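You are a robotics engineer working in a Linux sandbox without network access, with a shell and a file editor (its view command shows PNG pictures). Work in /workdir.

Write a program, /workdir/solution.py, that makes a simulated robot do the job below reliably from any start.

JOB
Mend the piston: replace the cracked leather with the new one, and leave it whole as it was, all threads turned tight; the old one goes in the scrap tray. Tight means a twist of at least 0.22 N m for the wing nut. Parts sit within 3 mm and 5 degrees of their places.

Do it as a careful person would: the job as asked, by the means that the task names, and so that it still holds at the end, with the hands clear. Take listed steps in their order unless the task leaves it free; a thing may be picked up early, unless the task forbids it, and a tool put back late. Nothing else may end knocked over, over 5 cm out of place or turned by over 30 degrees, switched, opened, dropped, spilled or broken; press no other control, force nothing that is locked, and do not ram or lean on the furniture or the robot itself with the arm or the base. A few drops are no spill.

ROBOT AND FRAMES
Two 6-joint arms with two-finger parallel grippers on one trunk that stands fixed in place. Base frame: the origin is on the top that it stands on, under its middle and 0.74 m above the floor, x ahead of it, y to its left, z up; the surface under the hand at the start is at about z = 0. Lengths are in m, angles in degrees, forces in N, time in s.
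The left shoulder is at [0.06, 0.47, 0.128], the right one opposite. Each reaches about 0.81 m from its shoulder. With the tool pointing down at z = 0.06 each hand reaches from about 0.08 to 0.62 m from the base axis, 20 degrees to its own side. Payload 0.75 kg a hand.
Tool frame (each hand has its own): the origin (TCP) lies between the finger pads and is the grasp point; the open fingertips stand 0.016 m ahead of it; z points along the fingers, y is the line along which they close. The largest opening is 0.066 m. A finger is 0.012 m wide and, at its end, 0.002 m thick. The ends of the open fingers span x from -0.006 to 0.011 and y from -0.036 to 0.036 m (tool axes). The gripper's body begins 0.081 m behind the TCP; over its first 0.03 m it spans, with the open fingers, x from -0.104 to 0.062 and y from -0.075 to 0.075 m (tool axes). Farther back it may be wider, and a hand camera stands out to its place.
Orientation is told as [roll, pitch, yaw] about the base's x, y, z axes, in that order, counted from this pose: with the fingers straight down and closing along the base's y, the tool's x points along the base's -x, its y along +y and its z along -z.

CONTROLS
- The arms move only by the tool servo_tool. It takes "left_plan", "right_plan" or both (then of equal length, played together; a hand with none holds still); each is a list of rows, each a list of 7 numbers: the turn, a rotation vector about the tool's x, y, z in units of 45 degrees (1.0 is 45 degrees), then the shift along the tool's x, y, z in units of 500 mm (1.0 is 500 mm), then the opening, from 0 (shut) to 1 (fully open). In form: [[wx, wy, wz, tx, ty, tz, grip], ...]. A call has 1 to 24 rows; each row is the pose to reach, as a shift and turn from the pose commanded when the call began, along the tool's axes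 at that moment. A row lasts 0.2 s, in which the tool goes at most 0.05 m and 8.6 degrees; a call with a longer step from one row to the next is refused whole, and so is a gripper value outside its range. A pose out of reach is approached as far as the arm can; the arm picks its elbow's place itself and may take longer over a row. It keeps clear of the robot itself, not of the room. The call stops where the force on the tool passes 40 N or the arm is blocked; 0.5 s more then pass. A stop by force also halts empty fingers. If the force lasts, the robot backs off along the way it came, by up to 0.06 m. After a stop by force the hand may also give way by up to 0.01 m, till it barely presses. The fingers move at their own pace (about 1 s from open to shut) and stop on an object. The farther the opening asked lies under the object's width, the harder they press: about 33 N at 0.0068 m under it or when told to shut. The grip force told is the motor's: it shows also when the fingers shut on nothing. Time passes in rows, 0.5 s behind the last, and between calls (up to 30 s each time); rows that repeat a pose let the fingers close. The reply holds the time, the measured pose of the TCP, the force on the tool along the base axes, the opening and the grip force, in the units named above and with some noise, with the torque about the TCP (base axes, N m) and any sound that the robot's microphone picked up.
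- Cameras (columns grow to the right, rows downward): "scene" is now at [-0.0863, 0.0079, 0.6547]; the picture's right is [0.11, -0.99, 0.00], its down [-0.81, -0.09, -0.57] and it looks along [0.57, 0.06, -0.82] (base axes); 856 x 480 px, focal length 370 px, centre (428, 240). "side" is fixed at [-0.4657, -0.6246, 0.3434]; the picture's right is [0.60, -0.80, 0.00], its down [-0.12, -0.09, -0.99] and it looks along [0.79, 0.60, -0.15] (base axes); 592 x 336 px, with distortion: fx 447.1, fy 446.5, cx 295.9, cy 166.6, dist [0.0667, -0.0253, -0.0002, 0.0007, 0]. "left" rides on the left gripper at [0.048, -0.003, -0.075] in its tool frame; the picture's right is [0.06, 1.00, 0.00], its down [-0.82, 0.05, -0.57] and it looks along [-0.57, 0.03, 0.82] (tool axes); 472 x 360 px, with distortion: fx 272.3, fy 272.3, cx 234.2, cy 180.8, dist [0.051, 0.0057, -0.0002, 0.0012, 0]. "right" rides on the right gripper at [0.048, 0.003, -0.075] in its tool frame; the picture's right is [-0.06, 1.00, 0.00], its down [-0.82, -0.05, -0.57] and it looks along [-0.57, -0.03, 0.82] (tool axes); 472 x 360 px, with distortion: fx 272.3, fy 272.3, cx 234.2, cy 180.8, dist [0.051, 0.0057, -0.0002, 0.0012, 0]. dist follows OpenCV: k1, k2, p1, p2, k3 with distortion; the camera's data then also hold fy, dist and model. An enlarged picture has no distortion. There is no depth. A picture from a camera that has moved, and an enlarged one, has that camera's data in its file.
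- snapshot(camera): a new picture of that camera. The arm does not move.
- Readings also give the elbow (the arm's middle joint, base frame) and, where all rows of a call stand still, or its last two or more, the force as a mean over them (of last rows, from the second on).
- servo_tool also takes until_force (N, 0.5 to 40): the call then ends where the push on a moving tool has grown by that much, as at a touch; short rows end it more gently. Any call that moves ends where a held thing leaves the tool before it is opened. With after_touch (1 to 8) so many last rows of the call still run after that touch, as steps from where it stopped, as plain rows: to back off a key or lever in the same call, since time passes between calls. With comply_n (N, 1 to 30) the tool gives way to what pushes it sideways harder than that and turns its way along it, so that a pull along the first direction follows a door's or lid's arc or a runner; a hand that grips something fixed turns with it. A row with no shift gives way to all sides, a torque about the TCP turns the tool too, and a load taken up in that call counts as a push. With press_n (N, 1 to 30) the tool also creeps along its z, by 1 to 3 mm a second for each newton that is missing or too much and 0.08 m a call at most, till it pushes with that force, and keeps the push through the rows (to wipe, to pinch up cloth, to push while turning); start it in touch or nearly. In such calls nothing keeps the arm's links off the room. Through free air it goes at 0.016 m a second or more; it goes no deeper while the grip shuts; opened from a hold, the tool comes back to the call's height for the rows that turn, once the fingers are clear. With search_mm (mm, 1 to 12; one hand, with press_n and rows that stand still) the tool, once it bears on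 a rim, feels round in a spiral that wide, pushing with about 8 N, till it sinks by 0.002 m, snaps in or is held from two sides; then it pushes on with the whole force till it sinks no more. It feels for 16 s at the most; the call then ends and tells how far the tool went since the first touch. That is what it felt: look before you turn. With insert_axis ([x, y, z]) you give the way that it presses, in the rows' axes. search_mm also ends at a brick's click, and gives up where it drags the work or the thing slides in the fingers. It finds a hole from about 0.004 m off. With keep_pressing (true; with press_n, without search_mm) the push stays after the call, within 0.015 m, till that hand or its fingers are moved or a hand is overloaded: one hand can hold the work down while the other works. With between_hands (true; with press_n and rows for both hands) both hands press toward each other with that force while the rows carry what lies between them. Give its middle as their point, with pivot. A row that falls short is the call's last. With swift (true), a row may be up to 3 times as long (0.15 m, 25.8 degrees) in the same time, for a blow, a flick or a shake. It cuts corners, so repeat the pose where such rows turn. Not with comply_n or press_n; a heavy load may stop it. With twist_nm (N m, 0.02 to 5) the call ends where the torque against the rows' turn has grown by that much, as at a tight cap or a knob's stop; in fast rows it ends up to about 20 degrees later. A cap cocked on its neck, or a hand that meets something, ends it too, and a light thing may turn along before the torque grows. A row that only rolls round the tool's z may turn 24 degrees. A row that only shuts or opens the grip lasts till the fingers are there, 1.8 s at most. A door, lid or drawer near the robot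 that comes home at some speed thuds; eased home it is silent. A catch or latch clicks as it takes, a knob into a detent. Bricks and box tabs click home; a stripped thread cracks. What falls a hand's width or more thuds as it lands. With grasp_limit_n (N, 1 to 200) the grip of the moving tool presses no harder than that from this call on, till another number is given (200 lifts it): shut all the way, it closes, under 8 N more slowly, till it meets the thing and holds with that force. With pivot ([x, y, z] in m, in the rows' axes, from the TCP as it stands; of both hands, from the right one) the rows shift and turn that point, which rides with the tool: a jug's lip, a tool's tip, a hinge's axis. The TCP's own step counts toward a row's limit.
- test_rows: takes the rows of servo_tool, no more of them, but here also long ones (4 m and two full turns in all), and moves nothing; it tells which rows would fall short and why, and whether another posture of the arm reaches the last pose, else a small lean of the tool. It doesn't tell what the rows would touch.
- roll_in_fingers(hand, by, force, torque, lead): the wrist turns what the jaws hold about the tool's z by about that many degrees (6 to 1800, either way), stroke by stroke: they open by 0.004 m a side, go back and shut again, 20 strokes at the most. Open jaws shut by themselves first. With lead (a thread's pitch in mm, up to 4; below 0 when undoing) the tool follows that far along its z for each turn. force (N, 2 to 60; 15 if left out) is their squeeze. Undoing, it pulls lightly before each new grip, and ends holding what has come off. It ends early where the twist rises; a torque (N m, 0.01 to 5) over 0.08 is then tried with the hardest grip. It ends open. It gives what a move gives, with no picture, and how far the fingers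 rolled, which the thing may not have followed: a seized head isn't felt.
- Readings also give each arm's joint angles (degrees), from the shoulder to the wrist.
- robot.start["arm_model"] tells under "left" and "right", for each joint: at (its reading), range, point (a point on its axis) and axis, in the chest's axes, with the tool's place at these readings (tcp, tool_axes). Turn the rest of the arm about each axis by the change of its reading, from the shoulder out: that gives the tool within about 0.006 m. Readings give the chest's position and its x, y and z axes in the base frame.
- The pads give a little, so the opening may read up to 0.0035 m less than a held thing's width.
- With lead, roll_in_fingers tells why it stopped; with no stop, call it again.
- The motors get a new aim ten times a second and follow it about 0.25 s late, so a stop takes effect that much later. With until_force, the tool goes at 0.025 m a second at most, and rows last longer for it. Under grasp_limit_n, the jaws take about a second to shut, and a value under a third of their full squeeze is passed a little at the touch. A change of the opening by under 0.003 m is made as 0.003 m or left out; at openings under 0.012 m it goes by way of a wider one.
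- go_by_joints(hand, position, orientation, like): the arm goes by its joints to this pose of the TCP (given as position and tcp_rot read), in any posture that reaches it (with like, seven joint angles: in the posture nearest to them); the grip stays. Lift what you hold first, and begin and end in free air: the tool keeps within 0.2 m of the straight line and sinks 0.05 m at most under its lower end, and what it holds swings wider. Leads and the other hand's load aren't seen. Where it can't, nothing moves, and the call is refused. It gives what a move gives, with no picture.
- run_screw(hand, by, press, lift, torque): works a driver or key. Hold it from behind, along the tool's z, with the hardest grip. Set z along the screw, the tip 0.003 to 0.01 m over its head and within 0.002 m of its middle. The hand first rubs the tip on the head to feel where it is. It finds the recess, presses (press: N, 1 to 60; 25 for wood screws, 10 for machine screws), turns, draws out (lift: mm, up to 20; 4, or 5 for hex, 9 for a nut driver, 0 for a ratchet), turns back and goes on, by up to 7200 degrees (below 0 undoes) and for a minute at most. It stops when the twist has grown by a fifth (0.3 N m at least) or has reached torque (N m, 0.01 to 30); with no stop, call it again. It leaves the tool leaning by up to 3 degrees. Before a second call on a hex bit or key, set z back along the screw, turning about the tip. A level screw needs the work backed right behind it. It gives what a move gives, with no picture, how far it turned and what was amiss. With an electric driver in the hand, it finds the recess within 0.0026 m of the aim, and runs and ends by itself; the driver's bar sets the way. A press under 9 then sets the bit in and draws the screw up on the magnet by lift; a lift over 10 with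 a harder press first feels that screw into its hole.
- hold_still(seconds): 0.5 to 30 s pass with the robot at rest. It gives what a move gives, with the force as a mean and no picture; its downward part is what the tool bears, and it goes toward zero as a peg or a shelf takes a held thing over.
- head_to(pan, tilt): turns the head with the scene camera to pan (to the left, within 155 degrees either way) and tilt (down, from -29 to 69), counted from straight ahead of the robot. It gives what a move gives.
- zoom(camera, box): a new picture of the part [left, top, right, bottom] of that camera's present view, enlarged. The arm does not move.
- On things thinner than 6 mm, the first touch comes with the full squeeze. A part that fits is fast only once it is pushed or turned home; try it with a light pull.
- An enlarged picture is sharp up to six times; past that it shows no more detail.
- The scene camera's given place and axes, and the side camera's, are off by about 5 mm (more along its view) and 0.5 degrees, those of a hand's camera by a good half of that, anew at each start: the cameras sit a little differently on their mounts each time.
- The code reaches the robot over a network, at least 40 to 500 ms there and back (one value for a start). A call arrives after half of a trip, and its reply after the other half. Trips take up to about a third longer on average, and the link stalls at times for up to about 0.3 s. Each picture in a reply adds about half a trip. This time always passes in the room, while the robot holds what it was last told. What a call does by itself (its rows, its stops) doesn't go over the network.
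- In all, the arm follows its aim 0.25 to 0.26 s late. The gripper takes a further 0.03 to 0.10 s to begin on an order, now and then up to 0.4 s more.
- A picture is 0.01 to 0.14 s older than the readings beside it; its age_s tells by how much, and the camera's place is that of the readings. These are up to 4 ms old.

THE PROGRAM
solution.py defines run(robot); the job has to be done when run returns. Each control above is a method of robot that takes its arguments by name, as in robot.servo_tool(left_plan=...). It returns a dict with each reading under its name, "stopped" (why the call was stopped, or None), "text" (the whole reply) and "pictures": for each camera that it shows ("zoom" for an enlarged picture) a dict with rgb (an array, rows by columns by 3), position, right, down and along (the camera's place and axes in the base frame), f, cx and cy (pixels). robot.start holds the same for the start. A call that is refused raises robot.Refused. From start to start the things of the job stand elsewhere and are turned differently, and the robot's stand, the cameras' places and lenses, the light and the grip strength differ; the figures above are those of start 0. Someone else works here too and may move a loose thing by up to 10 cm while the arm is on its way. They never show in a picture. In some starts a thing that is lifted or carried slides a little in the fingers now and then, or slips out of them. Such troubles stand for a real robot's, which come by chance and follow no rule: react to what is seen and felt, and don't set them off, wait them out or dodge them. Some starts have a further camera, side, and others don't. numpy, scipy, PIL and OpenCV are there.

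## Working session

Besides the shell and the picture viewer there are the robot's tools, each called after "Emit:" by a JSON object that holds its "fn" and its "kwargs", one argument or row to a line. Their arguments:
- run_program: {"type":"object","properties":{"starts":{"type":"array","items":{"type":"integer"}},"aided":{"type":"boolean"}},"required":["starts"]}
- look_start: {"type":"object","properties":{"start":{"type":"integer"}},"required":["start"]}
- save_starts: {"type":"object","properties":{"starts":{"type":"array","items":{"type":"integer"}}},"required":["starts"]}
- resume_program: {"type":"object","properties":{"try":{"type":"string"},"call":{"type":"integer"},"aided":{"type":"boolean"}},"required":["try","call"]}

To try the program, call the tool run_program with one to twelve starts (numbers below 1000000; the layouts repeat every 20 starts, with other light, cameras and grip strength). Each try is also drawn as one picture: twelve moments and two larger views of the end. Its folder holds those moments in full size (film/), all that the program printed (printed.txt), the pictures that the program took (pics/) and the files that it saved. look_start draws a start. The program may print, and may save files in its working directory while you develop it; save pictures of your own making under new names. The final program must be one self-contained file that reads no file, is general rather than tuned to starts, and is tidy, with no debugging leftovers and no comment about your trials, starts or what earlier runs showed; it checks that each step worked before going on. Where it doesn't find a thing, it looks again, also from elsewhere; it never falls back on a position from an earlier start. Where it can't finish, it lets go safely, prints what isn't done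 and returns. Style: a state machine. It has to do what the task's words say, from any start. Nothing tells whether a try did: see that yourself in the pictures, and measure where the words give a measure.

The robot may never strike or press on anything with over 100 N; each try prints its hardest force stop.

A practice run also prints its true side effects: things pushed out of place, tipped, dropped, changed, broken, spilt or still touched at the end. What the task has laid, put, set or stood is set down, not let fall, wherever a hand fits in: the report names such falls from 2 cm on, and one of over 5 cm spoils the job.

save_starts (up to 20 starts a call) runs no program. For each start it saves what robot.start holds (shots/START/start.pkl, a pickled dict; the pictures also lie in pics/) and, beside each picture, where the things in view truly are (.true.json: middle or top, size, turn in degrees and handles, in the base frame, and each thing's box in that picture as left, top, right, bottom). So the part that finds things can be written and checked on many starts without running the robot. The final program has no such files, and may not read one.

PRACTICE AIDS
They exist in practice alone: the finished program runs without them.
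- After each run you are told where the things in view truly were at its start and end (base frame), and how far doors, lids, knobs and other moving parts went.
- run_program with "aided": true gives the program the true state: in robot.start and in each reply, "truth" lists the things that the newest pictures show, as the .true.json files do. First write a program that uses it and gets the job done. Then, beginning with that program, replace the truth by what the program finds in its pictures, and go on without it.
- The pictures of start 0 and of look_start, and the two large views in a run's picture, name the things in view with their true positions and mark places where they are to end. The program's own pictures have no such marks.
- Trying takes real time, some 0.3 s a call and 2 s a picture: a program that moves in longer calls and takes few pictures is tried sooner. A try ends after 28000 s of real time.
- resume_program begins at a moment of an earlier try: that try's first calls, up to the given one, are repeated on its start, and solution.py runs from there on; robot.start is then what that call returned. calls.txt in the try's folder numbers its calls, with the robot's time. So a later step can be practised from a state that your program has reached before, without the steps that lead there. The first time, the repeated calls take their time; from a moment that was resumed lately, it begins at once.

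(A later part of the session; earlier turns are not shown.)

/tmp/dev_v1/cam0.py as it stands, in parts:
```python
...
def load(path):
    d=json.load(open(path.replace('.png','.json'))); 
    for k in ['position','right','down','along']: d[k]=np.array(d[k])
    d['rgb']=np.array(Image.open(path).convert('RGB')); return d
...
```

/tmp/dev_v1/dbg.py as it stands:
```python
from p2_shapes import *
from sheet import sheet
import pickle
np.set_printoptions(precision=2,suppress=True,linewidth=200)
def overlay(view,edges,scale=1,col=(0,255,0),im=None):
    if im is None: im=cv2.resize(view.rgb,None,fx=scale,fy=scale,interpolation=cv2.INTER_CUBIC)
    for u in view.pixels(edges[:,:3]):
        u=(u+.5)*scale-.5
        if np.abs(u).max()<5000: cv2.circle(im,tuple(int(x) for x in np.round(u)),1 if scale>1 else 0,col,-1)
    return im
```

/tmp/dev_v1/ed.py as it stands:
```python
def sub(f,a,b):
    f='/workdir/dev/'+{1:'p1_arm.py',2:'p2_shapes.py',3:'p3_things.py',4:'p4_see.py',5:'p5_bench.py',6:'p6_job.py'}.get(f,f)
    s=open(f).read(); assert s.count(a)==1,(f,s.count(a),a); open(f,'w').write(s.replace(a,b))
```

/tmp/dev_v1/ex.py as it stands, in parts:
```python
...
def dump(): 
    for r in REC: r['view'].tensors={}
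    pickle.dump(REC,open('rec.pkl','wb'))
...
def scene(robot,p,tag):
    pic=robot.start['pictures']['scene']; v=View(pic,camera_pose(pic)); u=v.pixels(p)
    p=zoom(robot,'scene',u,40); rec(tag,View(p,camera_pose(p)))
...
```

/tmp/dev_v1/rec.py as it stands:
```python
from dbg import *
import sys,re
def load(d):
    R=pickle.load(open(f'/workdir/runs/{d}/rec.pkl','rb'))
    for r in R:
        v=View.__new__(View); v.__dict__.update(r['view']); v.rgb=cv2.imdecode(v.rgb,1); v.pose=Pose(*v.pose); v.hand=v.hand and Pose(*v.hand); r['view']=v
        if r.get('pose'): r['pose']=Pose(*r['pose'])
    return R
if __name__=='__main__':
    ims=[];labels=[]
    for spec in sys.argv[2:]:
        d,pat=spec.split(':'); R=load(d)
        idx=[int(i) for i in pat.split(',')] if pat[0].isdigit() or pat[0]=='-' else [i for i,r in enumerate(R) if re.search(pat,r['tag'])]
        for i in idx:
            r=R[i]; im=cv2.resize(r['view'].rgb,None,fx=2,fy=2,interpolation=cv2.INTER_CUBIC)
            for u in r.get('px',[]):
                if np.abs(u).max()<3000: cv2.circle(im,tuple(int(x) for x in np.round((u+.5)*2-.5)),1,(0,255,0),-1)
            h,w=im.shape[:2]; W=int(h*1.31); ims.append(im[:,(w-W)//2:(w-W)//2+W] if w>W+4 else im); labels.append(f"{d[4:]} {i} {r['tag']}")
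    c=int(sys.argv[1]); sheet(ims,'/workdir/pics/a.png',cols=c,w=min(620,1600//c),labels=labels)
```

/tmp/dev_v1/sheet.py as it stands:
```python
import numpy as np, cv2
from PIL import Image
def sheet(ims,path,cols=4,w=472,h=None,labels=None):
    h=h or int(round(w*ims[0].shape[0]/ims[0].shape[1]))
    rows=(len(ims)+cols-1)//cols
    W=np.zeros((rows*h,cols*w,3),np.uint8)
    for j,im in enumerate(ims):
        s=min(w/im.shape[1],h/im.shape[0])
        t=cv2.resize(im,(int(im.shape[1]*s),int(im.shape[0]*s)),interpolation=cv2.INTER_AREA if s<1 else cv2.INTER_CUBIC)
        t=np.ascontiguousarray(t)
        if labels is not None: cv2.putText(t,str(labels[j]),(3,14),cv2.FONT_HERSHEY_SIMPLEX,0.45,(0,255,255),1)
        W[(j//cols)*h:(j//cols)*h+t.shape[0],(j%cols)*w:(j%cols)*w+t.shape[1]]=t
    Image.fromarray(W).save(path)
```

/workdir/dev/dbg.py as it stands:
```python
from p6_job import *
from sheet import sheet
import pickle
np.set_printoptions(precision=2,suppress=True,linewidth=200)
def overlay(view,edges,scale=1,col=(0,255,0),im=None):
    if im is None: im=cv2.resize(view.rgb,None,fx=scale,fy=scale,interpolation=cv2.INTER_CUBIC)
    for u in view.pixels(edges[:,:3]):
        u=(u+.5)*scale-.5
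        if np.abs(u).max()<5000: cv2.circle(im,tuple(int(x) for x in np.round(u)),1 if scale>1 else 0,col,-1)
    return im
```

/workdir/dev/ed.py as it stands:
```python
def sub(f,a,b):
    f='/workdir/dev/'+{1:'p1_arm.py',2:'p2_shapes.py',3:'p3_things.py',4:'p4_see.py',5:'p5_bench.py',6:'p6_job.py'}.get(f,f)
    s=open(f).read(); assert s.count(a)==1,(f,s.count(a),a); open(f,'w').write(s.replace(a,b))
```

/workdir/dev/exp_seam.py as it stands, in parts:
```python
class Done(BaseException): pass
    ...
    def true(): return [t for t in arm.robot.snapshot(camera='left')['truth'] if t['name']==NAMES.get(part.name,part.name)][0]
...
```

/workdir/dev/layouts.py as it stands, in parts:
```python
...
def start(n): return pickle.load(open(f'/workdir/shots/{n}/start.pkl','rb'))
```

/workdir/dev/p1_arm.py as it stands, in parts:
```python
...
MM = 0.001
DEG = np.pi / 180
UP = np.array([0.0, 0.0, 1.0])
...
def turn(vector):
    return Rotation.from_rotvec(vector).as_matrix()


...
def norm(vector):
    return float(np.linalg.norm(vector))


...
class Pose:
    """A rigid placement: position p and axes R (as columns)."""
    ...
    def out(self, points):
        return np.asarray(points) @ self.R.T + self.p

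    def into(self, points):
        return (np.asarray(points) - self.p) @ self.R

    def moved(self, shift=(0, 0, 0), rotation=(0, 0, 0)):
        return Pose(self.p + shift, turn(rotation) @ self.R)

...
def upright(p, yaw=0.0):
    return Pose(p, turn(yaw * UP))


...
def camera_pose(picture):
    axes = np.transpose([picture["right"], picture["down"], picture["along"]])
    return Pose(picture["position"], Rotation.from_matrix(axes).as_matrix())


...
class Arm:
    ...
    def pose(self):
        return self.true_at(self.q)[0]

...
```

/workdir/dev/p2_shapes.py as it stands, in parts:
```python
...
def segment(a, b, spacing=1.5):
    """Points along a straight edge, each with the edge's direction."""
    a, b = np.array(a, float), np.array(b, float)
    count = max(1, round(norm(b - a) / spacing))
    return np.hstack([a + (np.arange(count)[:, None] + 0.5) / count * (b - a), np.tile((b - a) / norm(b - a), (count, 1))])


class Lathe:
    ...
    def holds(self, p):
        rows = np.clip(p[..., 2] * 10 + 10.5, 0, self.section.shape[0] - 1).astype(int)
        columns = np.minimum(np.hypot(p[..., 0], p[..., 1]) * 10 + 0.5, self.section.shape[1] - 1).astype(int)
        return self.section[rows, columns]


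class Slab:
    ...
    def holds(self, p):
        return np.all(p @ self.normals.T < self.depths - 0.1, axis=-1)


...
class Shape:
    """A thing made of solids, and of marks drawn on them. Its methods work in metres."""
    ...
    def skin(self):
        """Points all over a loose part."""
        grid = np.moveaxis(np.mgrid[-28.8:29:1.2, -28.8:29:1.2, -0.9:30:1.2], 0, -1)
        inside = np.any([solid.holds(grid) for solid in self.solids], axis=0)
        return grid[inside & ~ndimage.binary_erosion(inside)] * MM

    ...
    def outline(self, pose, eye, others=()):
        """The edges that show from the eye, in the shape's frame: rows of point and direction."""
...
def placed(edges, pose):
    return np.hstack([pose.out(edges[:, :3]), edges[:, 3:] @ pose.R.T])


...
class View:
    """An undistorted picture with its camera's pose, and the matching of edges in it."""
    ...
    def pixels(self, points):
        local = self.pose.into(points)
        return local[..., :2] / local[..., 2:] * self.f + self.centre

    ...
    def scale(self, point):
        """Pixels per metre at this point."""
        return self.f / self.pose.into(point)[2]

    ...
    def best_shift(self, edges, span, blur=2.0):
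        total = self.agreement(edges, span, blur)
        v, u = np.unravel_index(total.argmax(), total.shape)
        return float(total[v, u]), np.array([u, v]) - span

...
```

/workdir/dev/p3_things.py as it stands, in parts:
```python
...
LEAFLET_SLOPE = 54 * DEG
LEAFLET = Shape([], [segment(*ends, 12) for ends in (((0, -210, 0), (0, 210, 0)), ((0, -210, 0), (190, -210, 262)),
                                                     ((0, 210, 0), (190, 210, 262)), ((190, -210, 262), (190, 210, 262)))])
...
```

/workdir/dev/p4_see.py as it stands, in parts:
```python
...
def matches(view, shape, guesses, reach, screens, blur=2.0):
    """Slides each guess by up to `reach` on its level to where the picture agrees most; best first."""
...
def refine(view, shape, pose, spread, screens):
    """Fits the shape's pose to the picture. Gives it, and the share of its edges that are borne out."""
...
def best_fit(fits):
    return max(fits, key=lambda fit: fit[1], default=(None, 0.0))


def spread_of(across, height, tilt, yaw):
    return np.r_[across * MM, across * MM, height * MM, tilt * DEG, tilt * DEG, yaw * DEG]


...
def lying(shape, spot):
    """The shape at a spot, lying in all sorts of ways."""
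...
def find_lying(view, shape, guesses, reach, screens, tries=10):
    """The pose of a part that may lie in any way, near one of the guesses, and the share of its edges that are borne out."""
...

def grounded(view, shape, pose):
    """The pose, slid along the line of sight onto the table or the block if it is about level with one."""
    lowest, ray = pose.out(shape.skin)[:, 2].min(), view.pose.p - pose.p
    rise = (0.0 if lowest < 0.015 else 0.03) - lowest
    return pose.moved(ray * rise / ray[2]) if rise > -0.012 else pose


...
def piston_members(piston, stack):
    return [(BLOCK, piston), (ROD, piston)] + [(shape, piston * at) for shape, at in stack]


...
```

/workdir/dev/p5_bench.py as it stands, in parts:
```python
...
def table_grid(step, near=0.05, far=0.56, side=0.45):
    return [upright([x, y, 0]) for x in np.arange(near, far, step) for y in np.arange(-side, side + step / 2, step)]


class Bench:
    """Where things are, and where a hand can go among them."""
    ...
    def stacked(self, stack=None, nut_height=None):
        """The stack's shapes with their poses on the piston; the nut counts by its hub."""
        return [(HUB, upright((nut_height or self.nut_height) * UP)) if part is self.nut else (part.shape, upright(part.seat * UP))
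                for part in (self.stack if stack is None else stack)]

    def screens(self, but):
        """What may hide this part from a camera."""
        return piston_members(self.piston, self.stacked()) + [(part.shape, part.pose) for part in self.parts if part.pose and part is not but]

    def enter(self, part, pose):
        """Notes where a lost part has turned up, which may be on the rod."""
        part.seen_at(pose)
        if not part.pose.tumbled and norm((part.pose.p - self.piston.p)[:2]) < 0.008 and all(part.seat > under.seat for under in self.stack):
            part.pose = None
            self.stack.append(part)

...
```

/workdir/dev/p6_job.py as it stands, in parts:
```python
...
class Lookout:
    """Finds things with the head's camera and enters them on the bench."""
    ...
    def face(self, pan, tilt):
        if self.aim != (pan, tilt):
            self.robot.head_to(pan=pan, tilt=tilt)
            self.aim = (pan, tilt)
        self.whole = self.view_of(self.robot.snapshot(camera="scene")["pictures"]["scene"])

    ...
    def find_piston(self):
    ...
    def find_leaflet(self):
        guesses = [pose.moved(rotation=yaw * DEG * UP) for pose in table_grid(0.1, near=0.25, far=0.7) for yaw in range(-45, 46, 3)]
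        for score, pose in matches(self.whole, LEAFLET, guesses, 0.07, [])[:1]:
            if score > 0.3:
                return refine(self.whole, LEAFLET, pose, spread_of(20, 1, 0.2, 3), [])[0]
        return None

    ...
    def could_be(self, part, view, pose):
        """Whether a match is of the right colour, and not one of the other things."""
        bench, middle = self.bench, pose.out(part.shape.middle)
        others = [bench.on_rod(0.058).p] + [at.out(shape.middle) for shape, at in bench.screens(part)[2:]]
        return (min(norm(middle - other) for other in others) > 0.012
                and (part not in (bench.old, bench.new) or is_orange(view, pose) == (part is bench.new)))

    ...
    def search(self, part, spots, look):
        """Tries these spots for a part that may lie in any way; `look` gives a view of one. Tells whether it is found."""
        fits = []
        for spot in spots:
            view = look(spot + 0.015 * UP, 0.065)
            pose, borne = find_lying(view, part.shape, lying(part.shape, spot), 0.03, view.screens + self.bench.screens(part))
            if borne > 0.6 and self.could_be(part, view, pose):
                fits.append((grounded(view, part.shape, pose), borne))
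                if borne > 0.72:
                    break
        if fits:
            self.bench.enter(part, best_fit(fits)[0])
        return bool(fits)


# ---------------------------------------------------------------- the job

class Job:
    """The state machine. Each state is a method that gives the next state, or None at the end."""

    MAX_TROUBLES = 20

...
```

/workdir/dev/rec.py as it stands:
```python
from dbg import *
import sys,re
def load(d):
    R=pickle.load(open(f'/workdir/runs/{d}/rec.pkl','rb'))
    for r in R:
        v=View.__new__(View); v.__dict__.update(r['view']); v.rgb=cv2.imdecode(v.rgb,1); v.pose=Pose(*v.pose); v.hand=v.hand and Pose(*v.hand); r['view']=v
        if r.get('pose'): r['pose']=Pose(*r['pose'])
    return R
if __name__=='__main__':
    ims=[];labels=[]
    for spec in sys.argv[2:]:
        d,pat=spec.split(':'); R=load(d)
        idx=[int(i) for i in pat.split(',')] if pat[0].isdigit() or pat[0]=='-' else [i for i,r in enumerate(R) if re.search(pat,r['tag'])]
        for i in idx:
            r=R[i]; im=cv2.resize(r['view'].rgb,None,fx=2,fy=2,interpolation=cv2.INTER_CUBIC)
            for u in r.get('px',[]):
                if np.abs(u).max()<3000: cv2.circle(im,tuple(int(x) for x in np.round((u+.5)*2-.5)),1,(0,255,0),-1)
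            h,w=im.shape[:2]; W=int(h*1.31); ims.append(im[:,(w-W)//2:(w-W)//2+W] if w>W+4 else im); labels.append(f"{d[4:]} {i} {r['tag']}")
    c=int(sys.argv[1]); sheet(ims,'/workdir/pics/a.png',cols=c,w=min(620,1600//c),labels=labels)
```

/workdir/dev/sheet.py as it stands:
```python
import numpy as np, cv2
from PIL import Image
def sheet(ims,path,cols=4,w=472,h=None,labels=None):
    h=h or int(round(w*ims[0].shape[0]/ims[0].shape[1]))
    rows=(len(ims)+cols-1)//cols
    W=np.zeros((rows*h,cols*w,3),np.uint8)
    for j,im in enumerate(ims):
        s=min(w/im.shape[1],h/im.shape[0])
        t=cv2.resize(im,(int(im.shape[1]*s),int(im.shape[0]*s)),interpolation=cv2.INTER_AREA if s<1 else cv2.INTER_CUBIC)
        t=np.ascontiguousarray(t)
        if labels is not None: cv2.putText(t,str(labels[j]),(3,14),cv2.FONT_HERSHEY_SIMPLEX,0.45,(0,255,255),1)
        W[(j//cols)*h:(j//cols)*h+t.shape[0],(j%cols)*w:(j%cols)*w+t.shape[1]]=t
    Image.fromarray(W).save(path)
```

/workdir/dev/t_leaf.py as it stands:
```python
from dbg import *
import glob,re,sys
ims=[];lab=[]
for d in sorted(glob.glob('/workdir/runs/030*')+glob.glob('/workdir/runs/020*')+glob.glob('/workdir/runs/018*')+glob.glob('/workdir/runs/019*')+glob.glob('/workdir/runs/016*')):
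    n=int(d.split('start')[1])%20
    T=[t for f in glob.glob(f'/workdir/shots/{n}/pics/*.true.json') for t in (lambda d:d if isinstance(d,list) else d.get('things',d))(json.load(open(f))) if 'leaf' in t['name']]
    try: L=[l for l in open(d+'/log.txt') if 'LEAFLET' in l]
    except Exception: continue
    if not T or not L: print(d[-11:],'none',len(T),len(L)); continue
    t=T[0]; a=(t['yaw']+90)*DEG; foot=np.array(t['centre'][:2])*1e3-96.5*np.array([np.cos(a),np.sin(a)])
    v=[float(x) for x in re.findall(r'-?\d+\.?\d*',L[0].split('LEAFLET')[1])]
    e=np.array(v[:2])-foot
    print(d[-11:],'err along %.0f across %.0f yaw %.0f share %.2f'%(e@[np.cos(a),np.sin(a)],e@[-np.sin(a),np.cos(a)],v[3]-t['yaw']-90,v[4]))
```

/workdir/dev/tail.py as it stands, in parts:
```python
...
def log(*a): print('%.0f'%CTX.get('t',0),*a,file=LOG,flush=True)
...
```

```bash
cd /workdir/dev; sed -i 's/import glob,re,sys/import glob,re,sys,json/' t_leaf.py; python3 t_leaf.py | sed 's/err along//; s/across//; s/yaw//; s/share//; s/_start/\//' | paste - - - -
```

```text
016/10  -18  -3  -1  0.77	016/12  13  21  -3  0.54	016/13  -38  4  -0  0.76	016/14  -17  19  -5  0.60
016/15  1  3  1  0.65	016/16  -35  -11  1  0.76	016/17  -27  1  0  0.72	016/18  -27  4  -0  0.71
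016/19  -28  2  0  0.75	/016/5  -33  -7  1  0.69	/016/6  -30  -2  0  0.75	018/32  -1  7  0  0.71
018/33  -41  -3  0  0.68	018/34  -10  12  -6  0.61	018/35  -18  -3  1  0.64	018/36  -25  -8  1  0.70
018/37  -41  3  1  0.71	018/38  -23  1  0  0.70	018/39  -17  -11  3  0.67	018/40  -37  -9  -0  0.74
018/41  -29  -2  0  0.68	018/42  -36  -10  1  0.73	018/43  -3  -2  0  0.68	/019/0  -21  4  -0  0.75
/019/1  -29  -4  -1  0.70	019/11  -23  -2  -2  0.69	019/12  11  20  -2  0.60	019/13  -38  4  0  0.77
/019/2  -42  2  -0  0.72	/019/3  -6  -2  0  0.62	/019/4  -23  6  0  0.70	/019/5  -33  -7  1  0.73
/019/6  -30  -2  0  0.76	/019/7  3  -7  -0  0.70	/019/9  -31  6  -1  0.71	/020/0  -21  4  -0  0.72
/020/1  -28  -4  -0  0.72	/020/2  -42  2  -0  0.74	/020/3  -6  -2  0  0.62	/020/4  -24  7  -0  0.68
/020/5  -33  -7  1  0.71	030/10  -18  -3  -1  0.76	/030/5  -33  -7  1  0.69	/030/6  -20  -14  5  0.67
/030/7  3  -7  -0  0.67	/030/8 none 0 25	/030/9  -31  5  -1  0.69	
```

```bash
cd /workdir/dev; cat > _l.py <<'E'
from dbg import *
import json,glob
ims=[]
for n in (8,13,12,7):
    S=pickle.load(open(f'/workdir/shots/{n}/start.pkl','rb')); pic=S['pictures']['scene']; v=View(pic,camera_pose(pic))
    T=[t for f in glob.glob(f'/workdir/shots/{n}/pics/*.true.json') for t in (lambda d:d if isinstance(d,list) else d.get('things',d))(json.load(open(f))) if 'leaf' in t['name']]
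    lo=Lookout(None,None); lo.whole=v; p=lo.find_leaflet()
    im=overlay(v,placed(LEAFLET.outline(p,v.pose.p),p),3,(255,0,0))
    if T:
        t=T[0]; a=(t['yaw']+90)*DEG; q=upright([*(np.array(t['centre'][:2])-.0965*np.array([np.cos(a),np.sin(a)])),0],a)
    else: q=upright([.509,.099,0],18*DEG)
    im=overlay(v,placed(LEAFLET.outline(q,v.pose.p),q),3,(0,255,0),im); c=(v.pixels(q.out([.09,0,.12]))*3).astype(int)
    print(n,p.p,q.p); x=max(c[0]-420,0); ims.append(im[0:700,x:x+840])
sheet(ims,'/workdir/pics/a.png',cols=2,w=840,labels=['8','13','12','7'])
E
python3 _l.py
```

```text
8 [ 0.47  0.09 -0.  ] [0.51 0.1  0.  ]
13 [0.54 0.15 0.  ] [0.56 0.14 0.  ]
12 [ 0.4   0.22 -0.  ] [0.39 0.22 0.  ]
7 [0.39 0.07 0.  ] [0.39 0.07 0.  ]
```

View /workdir/pics/a.png

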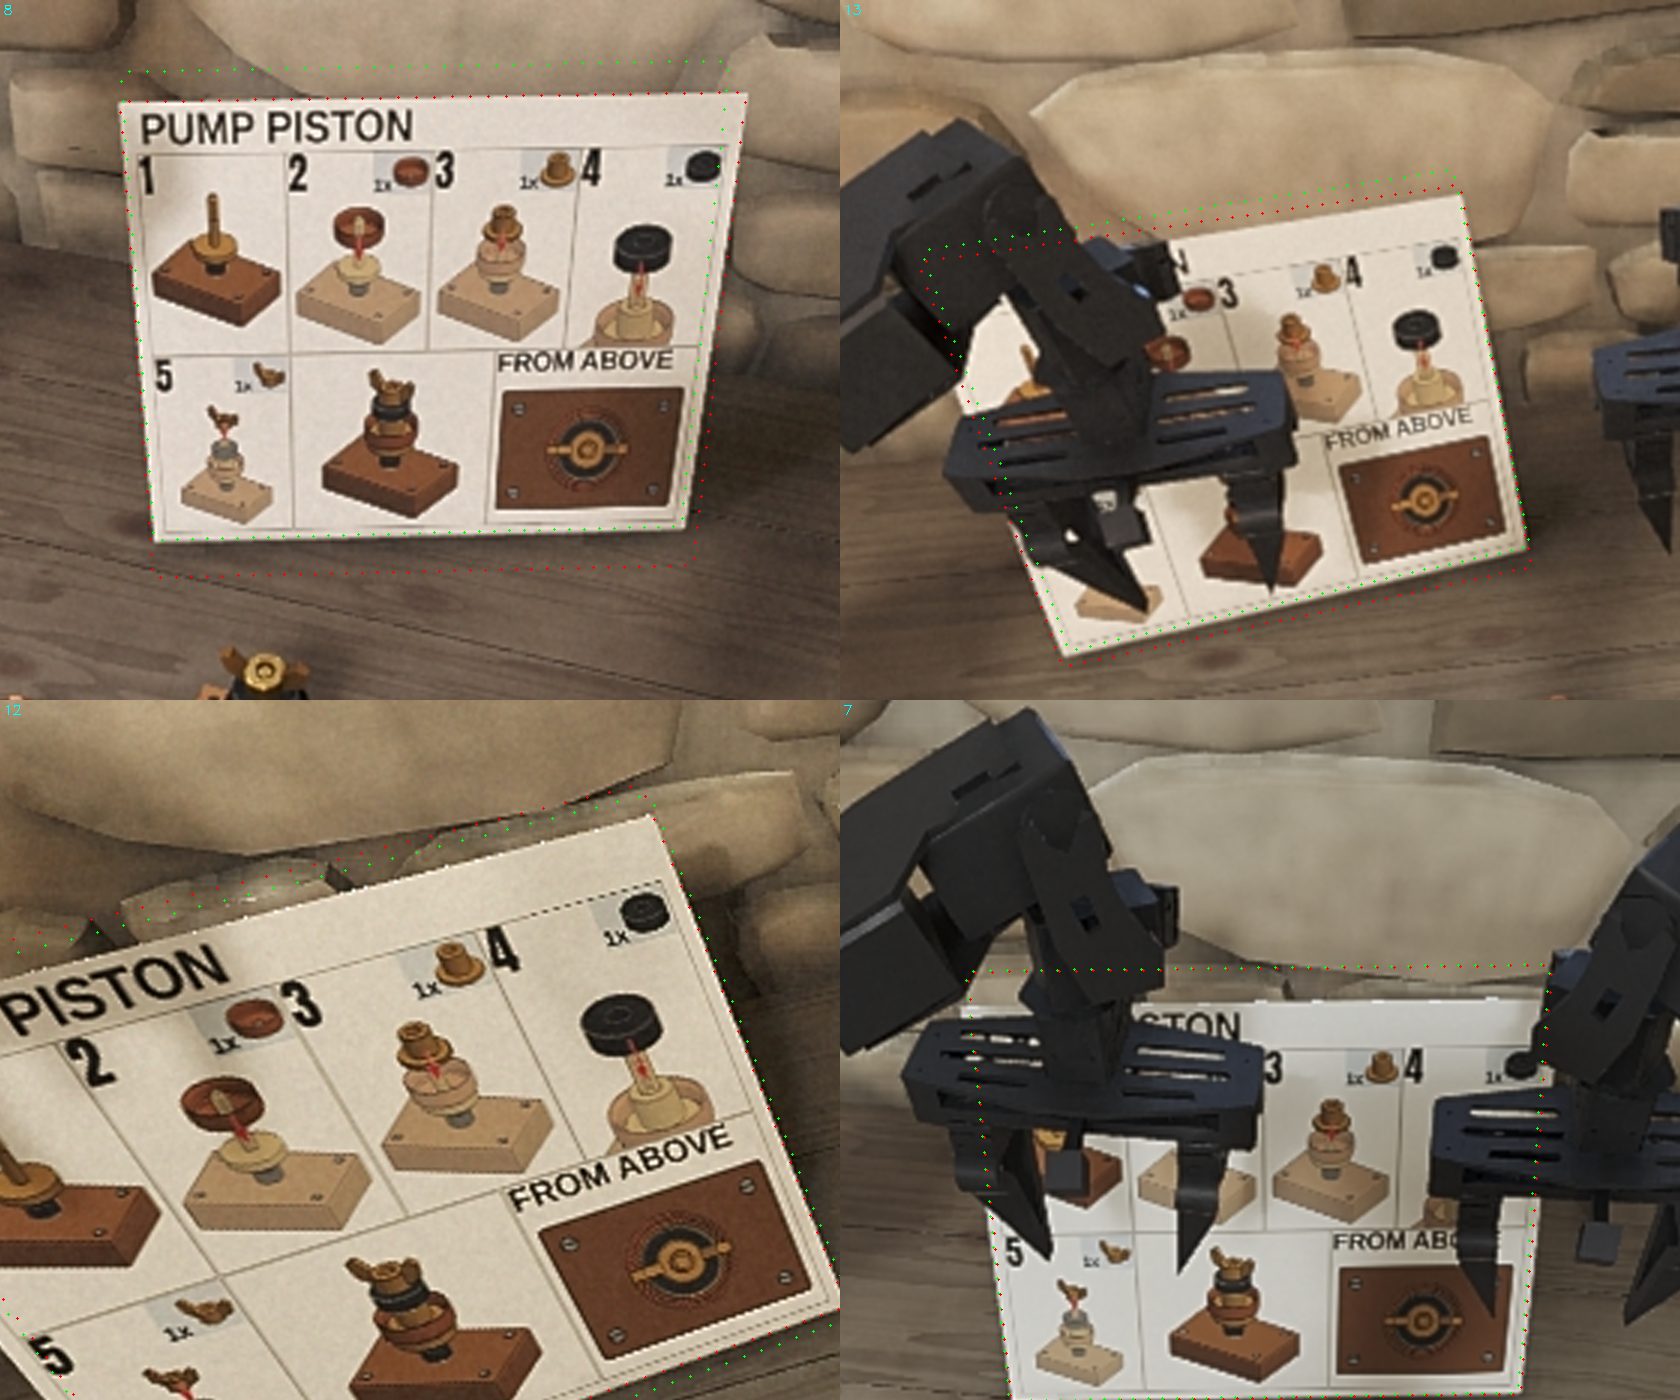

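```bash
cd /workdir/dev; cat > _l.py <<'E'
from dbg import *
import json,glob
def shape(d,h,w=210): return Shape([], [segment(*ends, 6) for ends in (((0, -w, 2), (0, w, 2)), ((0, -w, 2), (d, -w, h)),((0, w, 2), (d, w, h)), ((d, -w, h), (d, w, h)))])
V=[]
for n in range(20):
    S=pickle.load(open(f'/workdir/shots/{n}/start.pkl','rb'))
    T=[t for f in glob.glob(f'/workdir/shots/{n}/pics/*.true.json') for t in (lambda d:d if isinstance(d,list) else d.get('things',d))(json.load(open(f))) if 'leaf' in t['name']]
    if not T: continue
    t=T[0]; a=(t['yaw']+90)*DEG; q=upright([*(np.array(t['centre'][:2])-.0965*np.array([np.cos(a),np.sin(a)])),0],a)
    for c in ('scene','left','right'):
        pic=S['pictures'][c]; V.append((c,View(pic,camera_pose(pic)),q))
for h in (250,256,262):
  print(h,[(d,round(np.mean([v.best_shift(placed(shape(d,h).outline(q,v.pose.p),q),7,1.2)[0] for c,v,q in V if c=='scene']),2)) for d in range(90,191,10)])
E
python3 _l.py
```

```text
250 [(90, np.float64(0.46)), (100, np.float64(0.5)), (110, np.float64(0.57)), (120, np.float64(0.6)), (130, np.float64(0.57)), (140, np.float64(0.56)), (150, np.float64(0.55)), (160, np.float64(0.59)), (170, np.float64(0.63)), (180, np.float64(0.62)), (190, np.float64(0.57))]
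256 [(90, np.float64(0.47)), (100, np.float64(0.54)), (110, np.float64(0.57)), (120, np.float64(0.55)), (130, np.float64(0.55)), (140, np.float64(0.56)), (150, np.float64(0.61)), (160, np.float64(0.65)), (170, np.float64(0.64)), (180, np.float64(0.58)), (190, np.float64(0.55))]
262 [(90, np.float64(0.51)), (100, np.float64(0.55)), (110, np.float64(0.51)), (120, np.float64(0.53)), (130, np.float64(0.55)), (140, np.float64(0.62)), (150, np.float64(0.67)), (160, np.float64(0.65)), (170, np.float64(0.59)), (180, np.float64(0.57)), (190, np.float64(0.53))]
```

```bash
cd /workdir/dev; cat > _e.py <<'E'
from ed import sub
sub(3,"LEAFLET_SLOPE = 54 * DEG","LEAFLET_SLOPE = 60 * DEG")
sub(3,"""((0, -210, 0), (190, -210, 262)),
                                                     ((0, 210, 0), (190, 210, 262)), ((190, -210, 262), (190, 210, 262)))])""",
"""((0, -210, 0), (150, -210, 262)),
                                                     ((0, 210, 0), (150, 210, 262)), ((150, -210, 262), (150, 210, 262)))])""")
sub(5,"Pose([0.095, 0, 0.131], turn([0, -LEAFLET_SLOPE, 0])), 0.005, half=(0.165, 0.215))","Pose([0.075, 0, 0.131], turn([0, -LEAFLET_SLOPE, 0])), 0.005, half=(0.155, 0.215))")
E
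python3 _e.py; cat > t_leaf.py <<'E'
from dbg import *
import glob,re,sys,json
out=[]
for d in sorted(glob.glob('/workdir/runs/030*')+glob.glob('/workdir/runs/020*')+glob.glob('/workdir/runs/018*')+glob.glob('/workdir/runs/019*')+glob.glob('/workdir/runs/017*')):
    n=int(d.split('start')[1])%20
    T=[t for f in glob.glob(f'/workdir/shots/{n}/pics/*.true.json') for t in (lambda d:d if isinstance(d,list) else d.get('things',d))(json.load(open(f))) if 'leaf' in t['name']] or [dict(centre=[.601,.129],yaw=-72)]
    try: C=pickle.load(open(d+'/calls.pkl','rb'))
    except Exception: continue
    pic=next(c[2]['pictures']['scene'] for c in C if c[0]=='snapshot'); pic={**pic,'rgb':cv2.imdecode(pic['rgb'],1)}
    lo=Lookout(None,None); lo.whole=View(pic,camera_pose(pic)); p=lo.find_leaflet()
    t=T[0]; a=(t['yaw']+90)*DEG; foot=np.array(t['centre'][:2])*1e3-96.5*np.array([np.cos(a),np.sin(a)])
    if not p: out.append(f'{n} none'); continue
    e=p.p[:2]*1e3-foot; out.append('%d: %.0f %.0f %.0f'%(n,e@[np.cos(a),np.sin(a)],e@[-np.sin(a),np.cos(a)],p.yaw/DEG-t['yaw']-90))
print(' | '.join(out))
E
python3 t_leaf.py
```

```text
0: -0 5 -1 | 1: 11 -1 1 | 2: 1 -2 0 | 3: -6 2 -0 | 4: 9 4 0 | 5: -11 -8 0 | 6: 3 -2 1 | 7: 4 5 1 | 8: -2 9 -1 | 9: -7 3 -0 | 10: 3 -6 -0 | 11: 7 6 -0 | 12: -3 0 0 | 13: -2 -3 1 | 14: 6 0 -1 | 15: 34 3 5 | 16: 7 -6 0 | 17: -6 3 1 | 18: 16 0 2 | 19: 3 -2 -0 | 0: -2 -9 -0 | 1: 2 -1 1 | 2: -4 -10 0 | 3: 6 8 -0 | 0: 14 3 0 | 1: 6 -2 0 | 11: 6 -6 -1 | 12: 10 4 -0 | 13: -6 3 0 | 2: -11 2 0 | 3: -5 3 0 | 4: 11 7 0 | 5: 5 -5 1 | 6: 3 -2 1 | 7: -1 -2 -0 | 9: -0 4 -1 | 0: 14 3 0 | 1: 6 -2 0 | 2: -11 3 0 | 3: -5 3 1 | 4: 11 7 0 | 5: 5 -5 1 | 10: 15 -3 -0 | 5: 5 -5 1 | 6: 3 -2 1 | 7: -2 -2 -0 | 8: -4 1 -0 | 9: -0 4 -1
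```

```bash
cd /workdir/dev; cat > _l.py <<'E'
from dbg import *
ims=[]
for d in ('018_start35','018_start38'):
    C=pickle.load(open(f'/workdir/runs/{d}/calls.pkl','rb'))
    pic=next(c[2]['pictures']['scene'] for c in C if c[0]=='snapshot'); pic={**pic,'rgb':cv2.imdecode(pic['rgb'],1)}
    lo=Lookout(None,None); v=lo.whole=View(pic,camera_pose(pic)); p=lo.find_leaflet()
    guesses = [pose.moved(rotation=yaw * DEG * UP) for pose in table_grid(0.1, near=0.25, far=0.7) for yaw in range(-45, 46, 3)]
    print([(round(s,2),q.p[:2],round(q.yaw/DEG)) for s,q in matches(v,LEAFLET,guesses,.07,[])[:6]])
    ims.append(overlay(v,placed(LEAFLET.outline(p,v.pose.p),p),2,(255,0,0))[:600,100:1100])
sheet(ims,'/workdir/pics/a.png',cols=2,w=800,labels=['15','18'])
E
python3 _l.py
```

```text
[(0.94, array([0.5 , 0.28]), -3), (0.89, array([0.5 , 0.29]), -6), (0.82, array([0.49, 0.29]), -6), (0.8, array([0.5 , 0.27]), 0), (0.75, array([0.5, 0.3]), -9), (0.69, array([0.5 , 0.29]), -3)]
[(0.81, array([0.53, 0.07]), -15), (0.8, array([0.53, 0.07]), -15), (0.8, array([0.53, 0.08]), -18), (0.79, array([0.53, 0.06]), -12), (0.73, array([0.54, 0.08]), -15), (0.72, array([0.52, 0.09]), -21)]
```

View /workdir/pics/a.png

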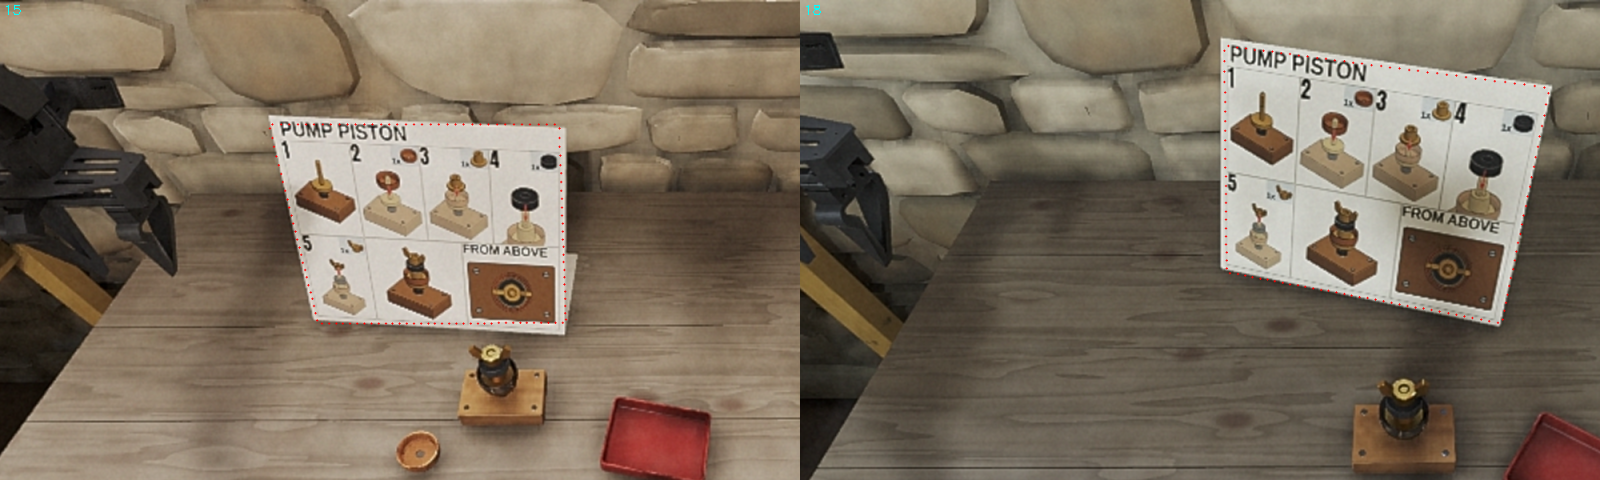

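```bash
cd /workdir/dev; cat > _e.py <<'E'
from ed import sub
sub(6,"""        for score, pose in matches(self.whole, LEAFLET, guesses, 0.07, [])[:1]:
            if score > 0.3:
                return refine(self.whole, LEAFLET, pose, spread_of(20, 1, 0.2, 3), [])[0]
        return None
""","""        for _, rough in matches(self.whole, LEAFLET, guesses, 0.07, [], 3.0)[:1]:
            guesses = [rough.moved(rotation=yaw * DEG * UP) for yaw in range(-7, 8)]
            for score, pose in matches(self.whole, LEAFLET, guesses, 0.03, [], 3.0)[:1]:
                if score > 0.3:
                    return pose
        return None
""")
E
python3 _e.py; python3 t_leaf.py
```

```text
0: -3 4 0 | 1: 19 6 0 | 2: 1 -1 0 | 3: -8 1 0 | 4: 18 6 -1 | 5: -8 -7 0 | 6: 5 -0 1 | 7: 9 4 1 | 8: -1 6 0 | 9: -12 2 1 | 10: 12 -7 0 | 11: 7 5 0 | 12: 1 3 0 | 13: 5 -2 0 | 14: 5 5 -2 | 15: 38 12 2 | 16: 13 -8 0 | 17: -3 4 1 | 18: 17 4 2 | 19: 7 -3 0 | 0: 3 -6 -1 | 1: 4 -0 1 | 2: -1 -11 1 | 3: 4 6 0 | 0: 14 5 0 | 1: 15 -1 1 | 11: 12 -6 -1 | 12: 7 7 0 | 13: -2 2 0 | 2: -9 4 0 | 3: -0 4 0 | 4: 19 8 -1 | 5: 11 -4 1 | 6: 5 -1 1 | 7: -0 -3 0 | 9: -1 4 -1 | 0: 17 7 0 | 1: 0 -4 0 | 2: -13 3 0 | 3: 3 4 0 | 4: 19 8 -1 | 5: 11 -4 1 | 10: 13 -5 0 | 5: 8 -5 1 | 6: 2 -1 1 | 7: -0 -3 0 | 8: 1 3 -1 | 9: -1 4 -1
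```

```bash
cd /workdir/dev; cat > t_leaf.py <<'E'
from dbg import *
import glob,re,sys,json
def unpack(r): return {**r,'pictures':{k:{**p,'rgb':cv2.imdecode(p['rgb'],1)} for k,p in r['pictures'].items()}}
class Fake:
    def __init__(s,C): s.C=C; s.start=unpack(C[0][2]); s.i=0
    def __getattr__(s,n):
        def w(**k):
            s.i=next(i for i in range(s.i+1,len(s.C)) if s.C[i][0]==n); return unpack(s.C[s.i][2])
        return w
out=[]; out2=[]
for d in sorted(glob.glob('/workdir/runs/030*')+glob.glob('/workdir/runs/018*')+glob.glob('/workdir/runs/017*')):
    n=int(d.split('start')[1])%20
    T=[t for f in glob.glob(f'/workdir/shots/{n}/pics/*.true.json') for t in (lambda d:d if isinstance(d,list) else d.get('things',d))(json.load(open(f))) if 'leaf' in t['name']] or [dict(centre=[.601,.129],yaw=-72)]
    try: C=pickle.load(open(d+'/calls.pkl','rb'))
    except Exception: continue
    lo=Lookout(Fake(C),Bench([])); lo.face(0,55); lo.find_piston(); p=lo.find_leaflet()
    t=T[0]; a=(t['yaw']+90)*DEG; foot=np.array(t['centre'][:2])*1e3-96.5*np.array([np.cos(a),np.sin(a)])
    if not p: out.append(f'{n} none'); continue
    pc=[t for f in glob.glob(f'/workdir/shots/{n}/pics/*scene.true.json') for t in (lambda d:d if isinstance(d,list) else d.get('things',d))(json.load(open(f))) if 'nut' in t['name']]
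    foot=foot+(lo.bench.piston.p[:2]-pc[0]['centre'][:2])*1e3
    for o,p in ((out,p),(out2,refine(lo.whole,LEAFLET,p,spread_of(20,1,.2,3),[])[0])):
        e=p.p[:2]*1e3-foot; o.append('%d: %.0f %.0f %.0f'%(n,e@[np.cos(a),np.sin(a)],e@[-np.sin(a),np.cos(a)],p.yaw/DEG-t['yaw']-90))
print(' | '.join(out)); print(' | '.join(out2))
E
python3 t_leaf.py
```

```text
0: 1 0 -1 | 1: 11 4 0 | 2: 8 -1 0 | 3: 7 -2 0 | 4: 7 1 0 | 5: 5 -2 0 | 6: 8 4 1 | 7: -0 1 1 | 8: 1 0 -1 | 9: 5 1 0 | 10: 10 3 -1 | 11: 4 3 0 | 12: 7 4 0 | 13: 6 2 0 | 14: 11 -7 -1 | 15: 8 5 1 | 16: 9 -1 0 | 17: 6 2 1 | 18: 9 6 0 | 19: 10 3 -1 | 0: 6 -0 -1 | 1: 9 5 0 | 2: 8 -3 0 | 3: 6 1 -1 | 10: 4 1 0 | 5: 4 -1 1 | 6: 4 0 1 | 7: 6 -2 0 | 8: 7 -4 0 | 9: 6 -1 -1
0: 3 -1 -1 | 1: 4 -2 1 | 2: 3 -0 -0 | 3: 2 -1 0 | 4: 2 0 0 | 5: 2 -3 0 | 6: 2 0 1 | 7: 2 1 1 | 8: 1 0 -1 | 9: 1 3 -0 | 10: 3 1 -0 | 11: 5 3 -0 | 12: 2 1 0 | 13: 2 -0 1 | 14: 4 -1 -1 | 15: 4 1 2 | 16: 4 0 0 | 17: 2 1 1 | 18: 3 -0 1 | 19: 3 -1 -0 | 0: 2 -2 -0 | 1: 4 -0 1 | 2: 3 -1 0 | 3: 3 -1 0 | 10: 4 1 -0 | 5: 2 -2 1 | 6: 2 -0 1 | 7: 2 -1 -0 | 8: 1 -0 -0 | 9: 1 -0 -1
```

```bash
cd /workdir/dev; cat > _e.py <<'E'
from ed import sub
sub(6,"""                if score > 0.3:
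                    return pose
        return None
""","""                if score > 0.3:
                    return refine(self.whole, LEAFLET, pose, spread_of(20, 1, 0.2, 3), [])[0]
        return None
""")
sub(4,'''def grounded(view, shape, pose):
    """The pose, slid along the line of sight onto the table or the block if it is about level with one."""
    lowest, ray = pose.out(shape.skin)[:, 2].min(), view.pose.p - pose.p
    rise = (0.0 if lowest < 0.015 else 0.03) - lowest
    return pose.moved(ray * rise / ray[2]) if rise > -0.012 else pose
''','''def resting(view, shape, pose, things):
    """The pose, slid along the line of sight until it rests on the table or on one of the things; None if it cannot."""
    slides, ray = np.arange(-40, 41) * MM, pose.p - view.pose.p
    skins = pose.out(shape.skin[::3]) + slides[:, None, None] * ray / norm(ray)
    sunk = np.any([solid.holds(at.into(skins) / MM) for thing, at in things for solid in thing.solids], axis=0).mean(1) > 0.03
    sunk |= skins[..., 2].min(1) < 0
    rests = slides[:-1][~sunk[:-1] & sunk[1:]]
    return pose.moved(min(rests, key=abs) * ray / norm(ray)) if len(rests) else None
''')
sub(6,'''        fits = []
        for spot in spots:
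            view = look(spot + 0.015 * UP, 0.065)
            pose, borne = find_lying(view, part.shape, lying(part.shape, spot), 0.03, view.screens + self.bench.screens(part))
            if borne > 0.6 and self.could_be(part, view, pose):
                fits.append((grounded(view, part.shape, pose), borne))
                if borne > 0.72:
                    break
        if fits:
            self.bench.enter(part, best_fit(fits)[0])
        return bool(fits)
''','''        fits = []
        for spot in spots:
            fits.append(self.look_for(part, spot, look(spot + 0.015 * UP, 0.065)))
            if fits[-1][1] > 0.22:
                break
        pose, evidence = best_fit(fits)
        if evidence > 0.08:
            self.bench.enter(part, pose)
        return evidence > 0.08

    def look_for(self, part, spot, view):
        """The part's likeliest pose about a spot, and by how much of its whole outline the picture speaks for that."""
        shape, things = part.shape, self.bench.screens(part)
        pose, borne = find_lying(view, shape, lying(shape, spot), 0.03, view.screens + things)
        pose = pose and resting(view, shape, pose, things)
        if not (pose and self.could_be(part, view, pose)):
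            return None, 0.0
        return pose, (borne - 0.5) * len(shape.outline(pose, view.pose.p, view.screens + things)) / len(shape.outline(pose, view.pose.p))
''')
E
python3 _e.py; cat > t_search.py <<'E'
from rec import *
import glob,re,sys,os,time
from multiprocessing import Pool
import p6_job
NM={'brass spreader':'spreader','iron valve weight':'weight'}
def work(d):
    R=load(d); T={}; seen=set(); out=[]; lost=None; piston=None
    for l in open(f'/workdir/runs/{d}/log.txt'):
        m=re.search(r'true (.*?) \[(.*?)\] (\S+) (\S+)',l)
        if m: T[NM.get(m[1],m[1])]=(np.array([float(x) for x in m[2].split()])*MM,float(m[4]))
        m=re.search(r"the (wing nut|weight|spreader|new leather|cracked leather)",l)
        if m and 'TROUBLE' in l: lost=m[1]
        m=re.search(r'#(\d+) piston \[',l)
        if m and not piston: piston=R[int(m[1])]['pose']
        m=re.search(r'#(\d+) lying (\w+) (\w+) \[(.*?)\]',l)
        if not m or not lost: continue
        r=R[int(m[1])]; spot=r['pose'].p; key=(lost,m[3],*np.round(spot[:2]/.01))
        if key in seen or abs(r['pose'].R[2,2]-1)>1e-9 or m[3]=='hand' and len(sys.argv)<3: continue
        seen.add(key); b=Bench([]); b.piston=piston; P={p.name:p for p in b.parts}; part=P[lost]
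        b.stack=sorted([p for p in b.parts if p.name in T and p is not part and norm((T[p.name][0]-piston.p)[:2])<.012 and T[p.name][0][2]<.125],key=lambda p:p.seat)
        v=r['view']; v.screens=piston_members(piston,b.stacked()); lo=Lookout(None,b); f=f'/tmp/ly_{d}_{m[1]}.pkl'
        def fl(*a):
            if not os.path.exists(f): p,s=find_lying(*a); pickle.dump((p and (p.p,p.R),s),open(f,'wb'))
            p,s=pickle.load(open(f,'rb')); fl.r=(p and Pose(*p),s); return fl.r
        p6_job.find_lying=fl
        pose,ev=lo.look_for(part,spot,v); c,tilt=T[lost]; raw,s=fl.r
        if not raw: continue
        miss=norm(v.pixels(raw.out(part.shape.middle))-v.pixels(c))/v.scale(c)*1e3
        if miss<18 or ev>.02: out.append(f'{d[:3]}/{d[9:]}#{m[1]} {lost[:9]} {"TRUE" if miss<18 else "false"} share {s:.2f} ev {ev:.2f} tilt {tilt:.0f}/{np.arccos(raw.R[2,2].clip(-1,1))/DEG:.0f} err {pose and np.round((pose.out(part.shape.middle)-c)*1e3)} {np.round(pose.out(part.shape.middle)*1e3) if pose and miss>=18 else ""}')
    return out
if __name__=='__main__':
    with Pool(2) as p:
        for o in p.imap(work,[os.path.basename(d) for a in sys.argv[1].split(',') for d in sorted(glob.glob(f'/workdir/runs/{a}*'))]): print('\n'.join(o),flush=True)
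E
OMP_NUM_THREADS=1 OPENBLAS_NUM_THREADS=1 timeout 570 python3 t_search.py 030,020
```

```text
multiprocessing.pool.RemoteTraceback: 
"""
Traceback (most recent call last):
  File "/workdir/dev/t_search.py", line 20, in work
    b.stack=sorted([p for p in b.parts if p.name in T and p is not part and norm((T[p.name][0]-piston.p)[:2])<.012 and T[p.name][0][2]<.125],key=lambda p:p.seat)
                                                                                               ^^^^^^^^
AttributeError: 'NoneType' object has no attribute 'p'
"""

The above exception was the direct cause of the following exception:

Traceback (most recent call last):
  File "/workdir/dev/t_search.py", line 33, in <module>
    for o in p.imap(work,[os.path.basename(d) for a in sys.argv[1].split(',') for d in sorted(glob.glob(f'/workdir/runs/{a}*'))]): print('\n'.join(o),flush=True)
             ~~~~~~^^^^^^^^^^^^^^^^^^^^^^^^^^^^^^^^^^^^^^^^^^^^^^^^^^^^^^^^^^^^^^^^^^^^^^^^^^^^^^^^^^^^^^^^^^^^^^^^^^^^^^^^^^^^^^
AttributeError: 'NoneType' object has no attribute 'p'
```

```bash
cd /workdir/dev; sed -i 's/piston \\\[/piston +\\[/' t_search.py; grep -n "piston +" t_search.py; OMP_NUM_THREADS=1 OPENBLAS_NUM_THREADS=1 timeout 570 python3 t_search.py 030,020
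```

```text
13:        m=re.search(r'#(\d+) piston +\[',l)
030/10#30 cracked l TRUE share 0.82 ev 0.32 tilt 180/179 err [12. -2.  1.] 
030/10#71 new leath TRUE share 0.97 ev 0.47 tilt 133/141 err [15. -2. -2.] 
030/5#20 weight TRUE share 0.86 ev 0.36 tilt 180/0 err [-1. -4. -0.] 
030/5#29 spreader TRUE share 0.64 ev 0.14 tilt 112/118 err [-0. -4.  1.] 
030/5#30 spreader false share 0.57 ev 0.07 tilt 112/169 err [ 43. -19.  84.] [300.  -4. 100.]
030/6#20 wing nut TRUE share 0.76 ev 0.26 tilt 90/91 err [ 4. -2.  0.] 
030/6#31 wing nut TRUE share 0.80 ev 0.30 tilt 90/90 err [ 4. -2.  1.] 
030/6#43 wing nut TRUE share 0.84 ev 0.34 tilt 0/0 err [ 5. -1. -0.] 
030/6#68 cracked l TRUE share 0.85 ev 0.35 tilt 0/0 err [ 5. -1.  0.] 
030/6#93 new leath TRUE share 0.92 ev 0.42 tilt 0/1 err [ 4. -1.  0.] 
030/6#111 spreader false share 0.61 ev 0.11 tilt 0/161 err [-148.   12.   95.] [161. 140. 108.]
030/6#113 spreader TRUE share 0.85 ev 0.35 tilt 0/0 err [ 4. -1.  0.] 
030/7#30 cracked l TRUE share 0.86 ev 0.36 tilt 0/0 err [ 1. -1. -0.] 
030/7#65 weight TRUE share 0.84 ev 0.31 tilt 90/90 err [ 0. -1.  1.] 
030/7#75 weight false share 0.86 ev 0.36 tilt 150/0 err [  0.  -1. -54.] [192. 131.   7.]
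030/8#18 wing nut TRUE share 0.77 ev 0.27 tilt 127/127 err [-4.  0.  0.] 
030/8#30 wing nut TRUE share 0.80 ev 0.30 tilt 127/127 err [-4.  1. -0.] 
030/8#42 wing nut TRUE share 0.81 ev 0.31 tilt 90/90 err [-5. -0.  0.] 
030/8#54 wing nut TRUE share 0.84 ev 0.34 tilt 0/0 err [-5.  0. -1.] 
030/8#75 spreader TRUE share 0.86 ev 0.36 tilt 0/0 err [-5. -1.  0.] 
030/9#19 wing nut TRUE share 0.81 ev 0.31 tilt 90/90 err [4. 5. 0.] 
030/9#62 weight false share 0.55 ev 0.05 tilt 0/97 err [ 191. -174.   13.] [375.  30.  20.]
030/9#63 weight TRUE share 0.88 ev 0.38 tilt 0/1 err [3. 5. 0.] 
030/9#73 spreader TRUE share 0.84 ev 0.34 tilt 112/112 err [3. 5. 2.] 
030/9#84 spreader TRUE share 0.79 ev 0.29 tilt 0/1 err [ 3.  6. -0.] 
020/0#19 wing nut TRUE share 0.84 ev 0.34 tilt 0/1 err [ 6. -0.  0.] 

020/2#18 wing nut TRUE share 0.84 ev 0.34 tilt 0/1 err [-6.  2.  0.] 
020/3#20 wing nut TRUE share 0.78 ev 0.28 tilt 90/90 err [-9.  3.  1.] 
020/3#32 wing nut TRUE share 0.82 ev 0.32 tilt 0/1 err [-10.   2.  -0.] 
020/4#19 wing nut TRUE share 0.85 ev 0.35 tilt 0/1 err [3. 6. 0.] 
020/5#18 wing nut TRUE share 0.78 ev 0.28 tilt 0/1 err [-0. -4. -0.] 
020/5#83 wing nut TRUE share 0.79 ev 0.29 tilt 0/1 err [-1. -4.  0.] 
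020/5#137 wing nut TRUE share 0.76 ev 0.26 tilt 0/1 err [-0. -4. -0.] 
020/5#191 wing nut TRUE share 0.82 ev 0.30 tilt 0/1 err [-1. -3. -1.] 
```

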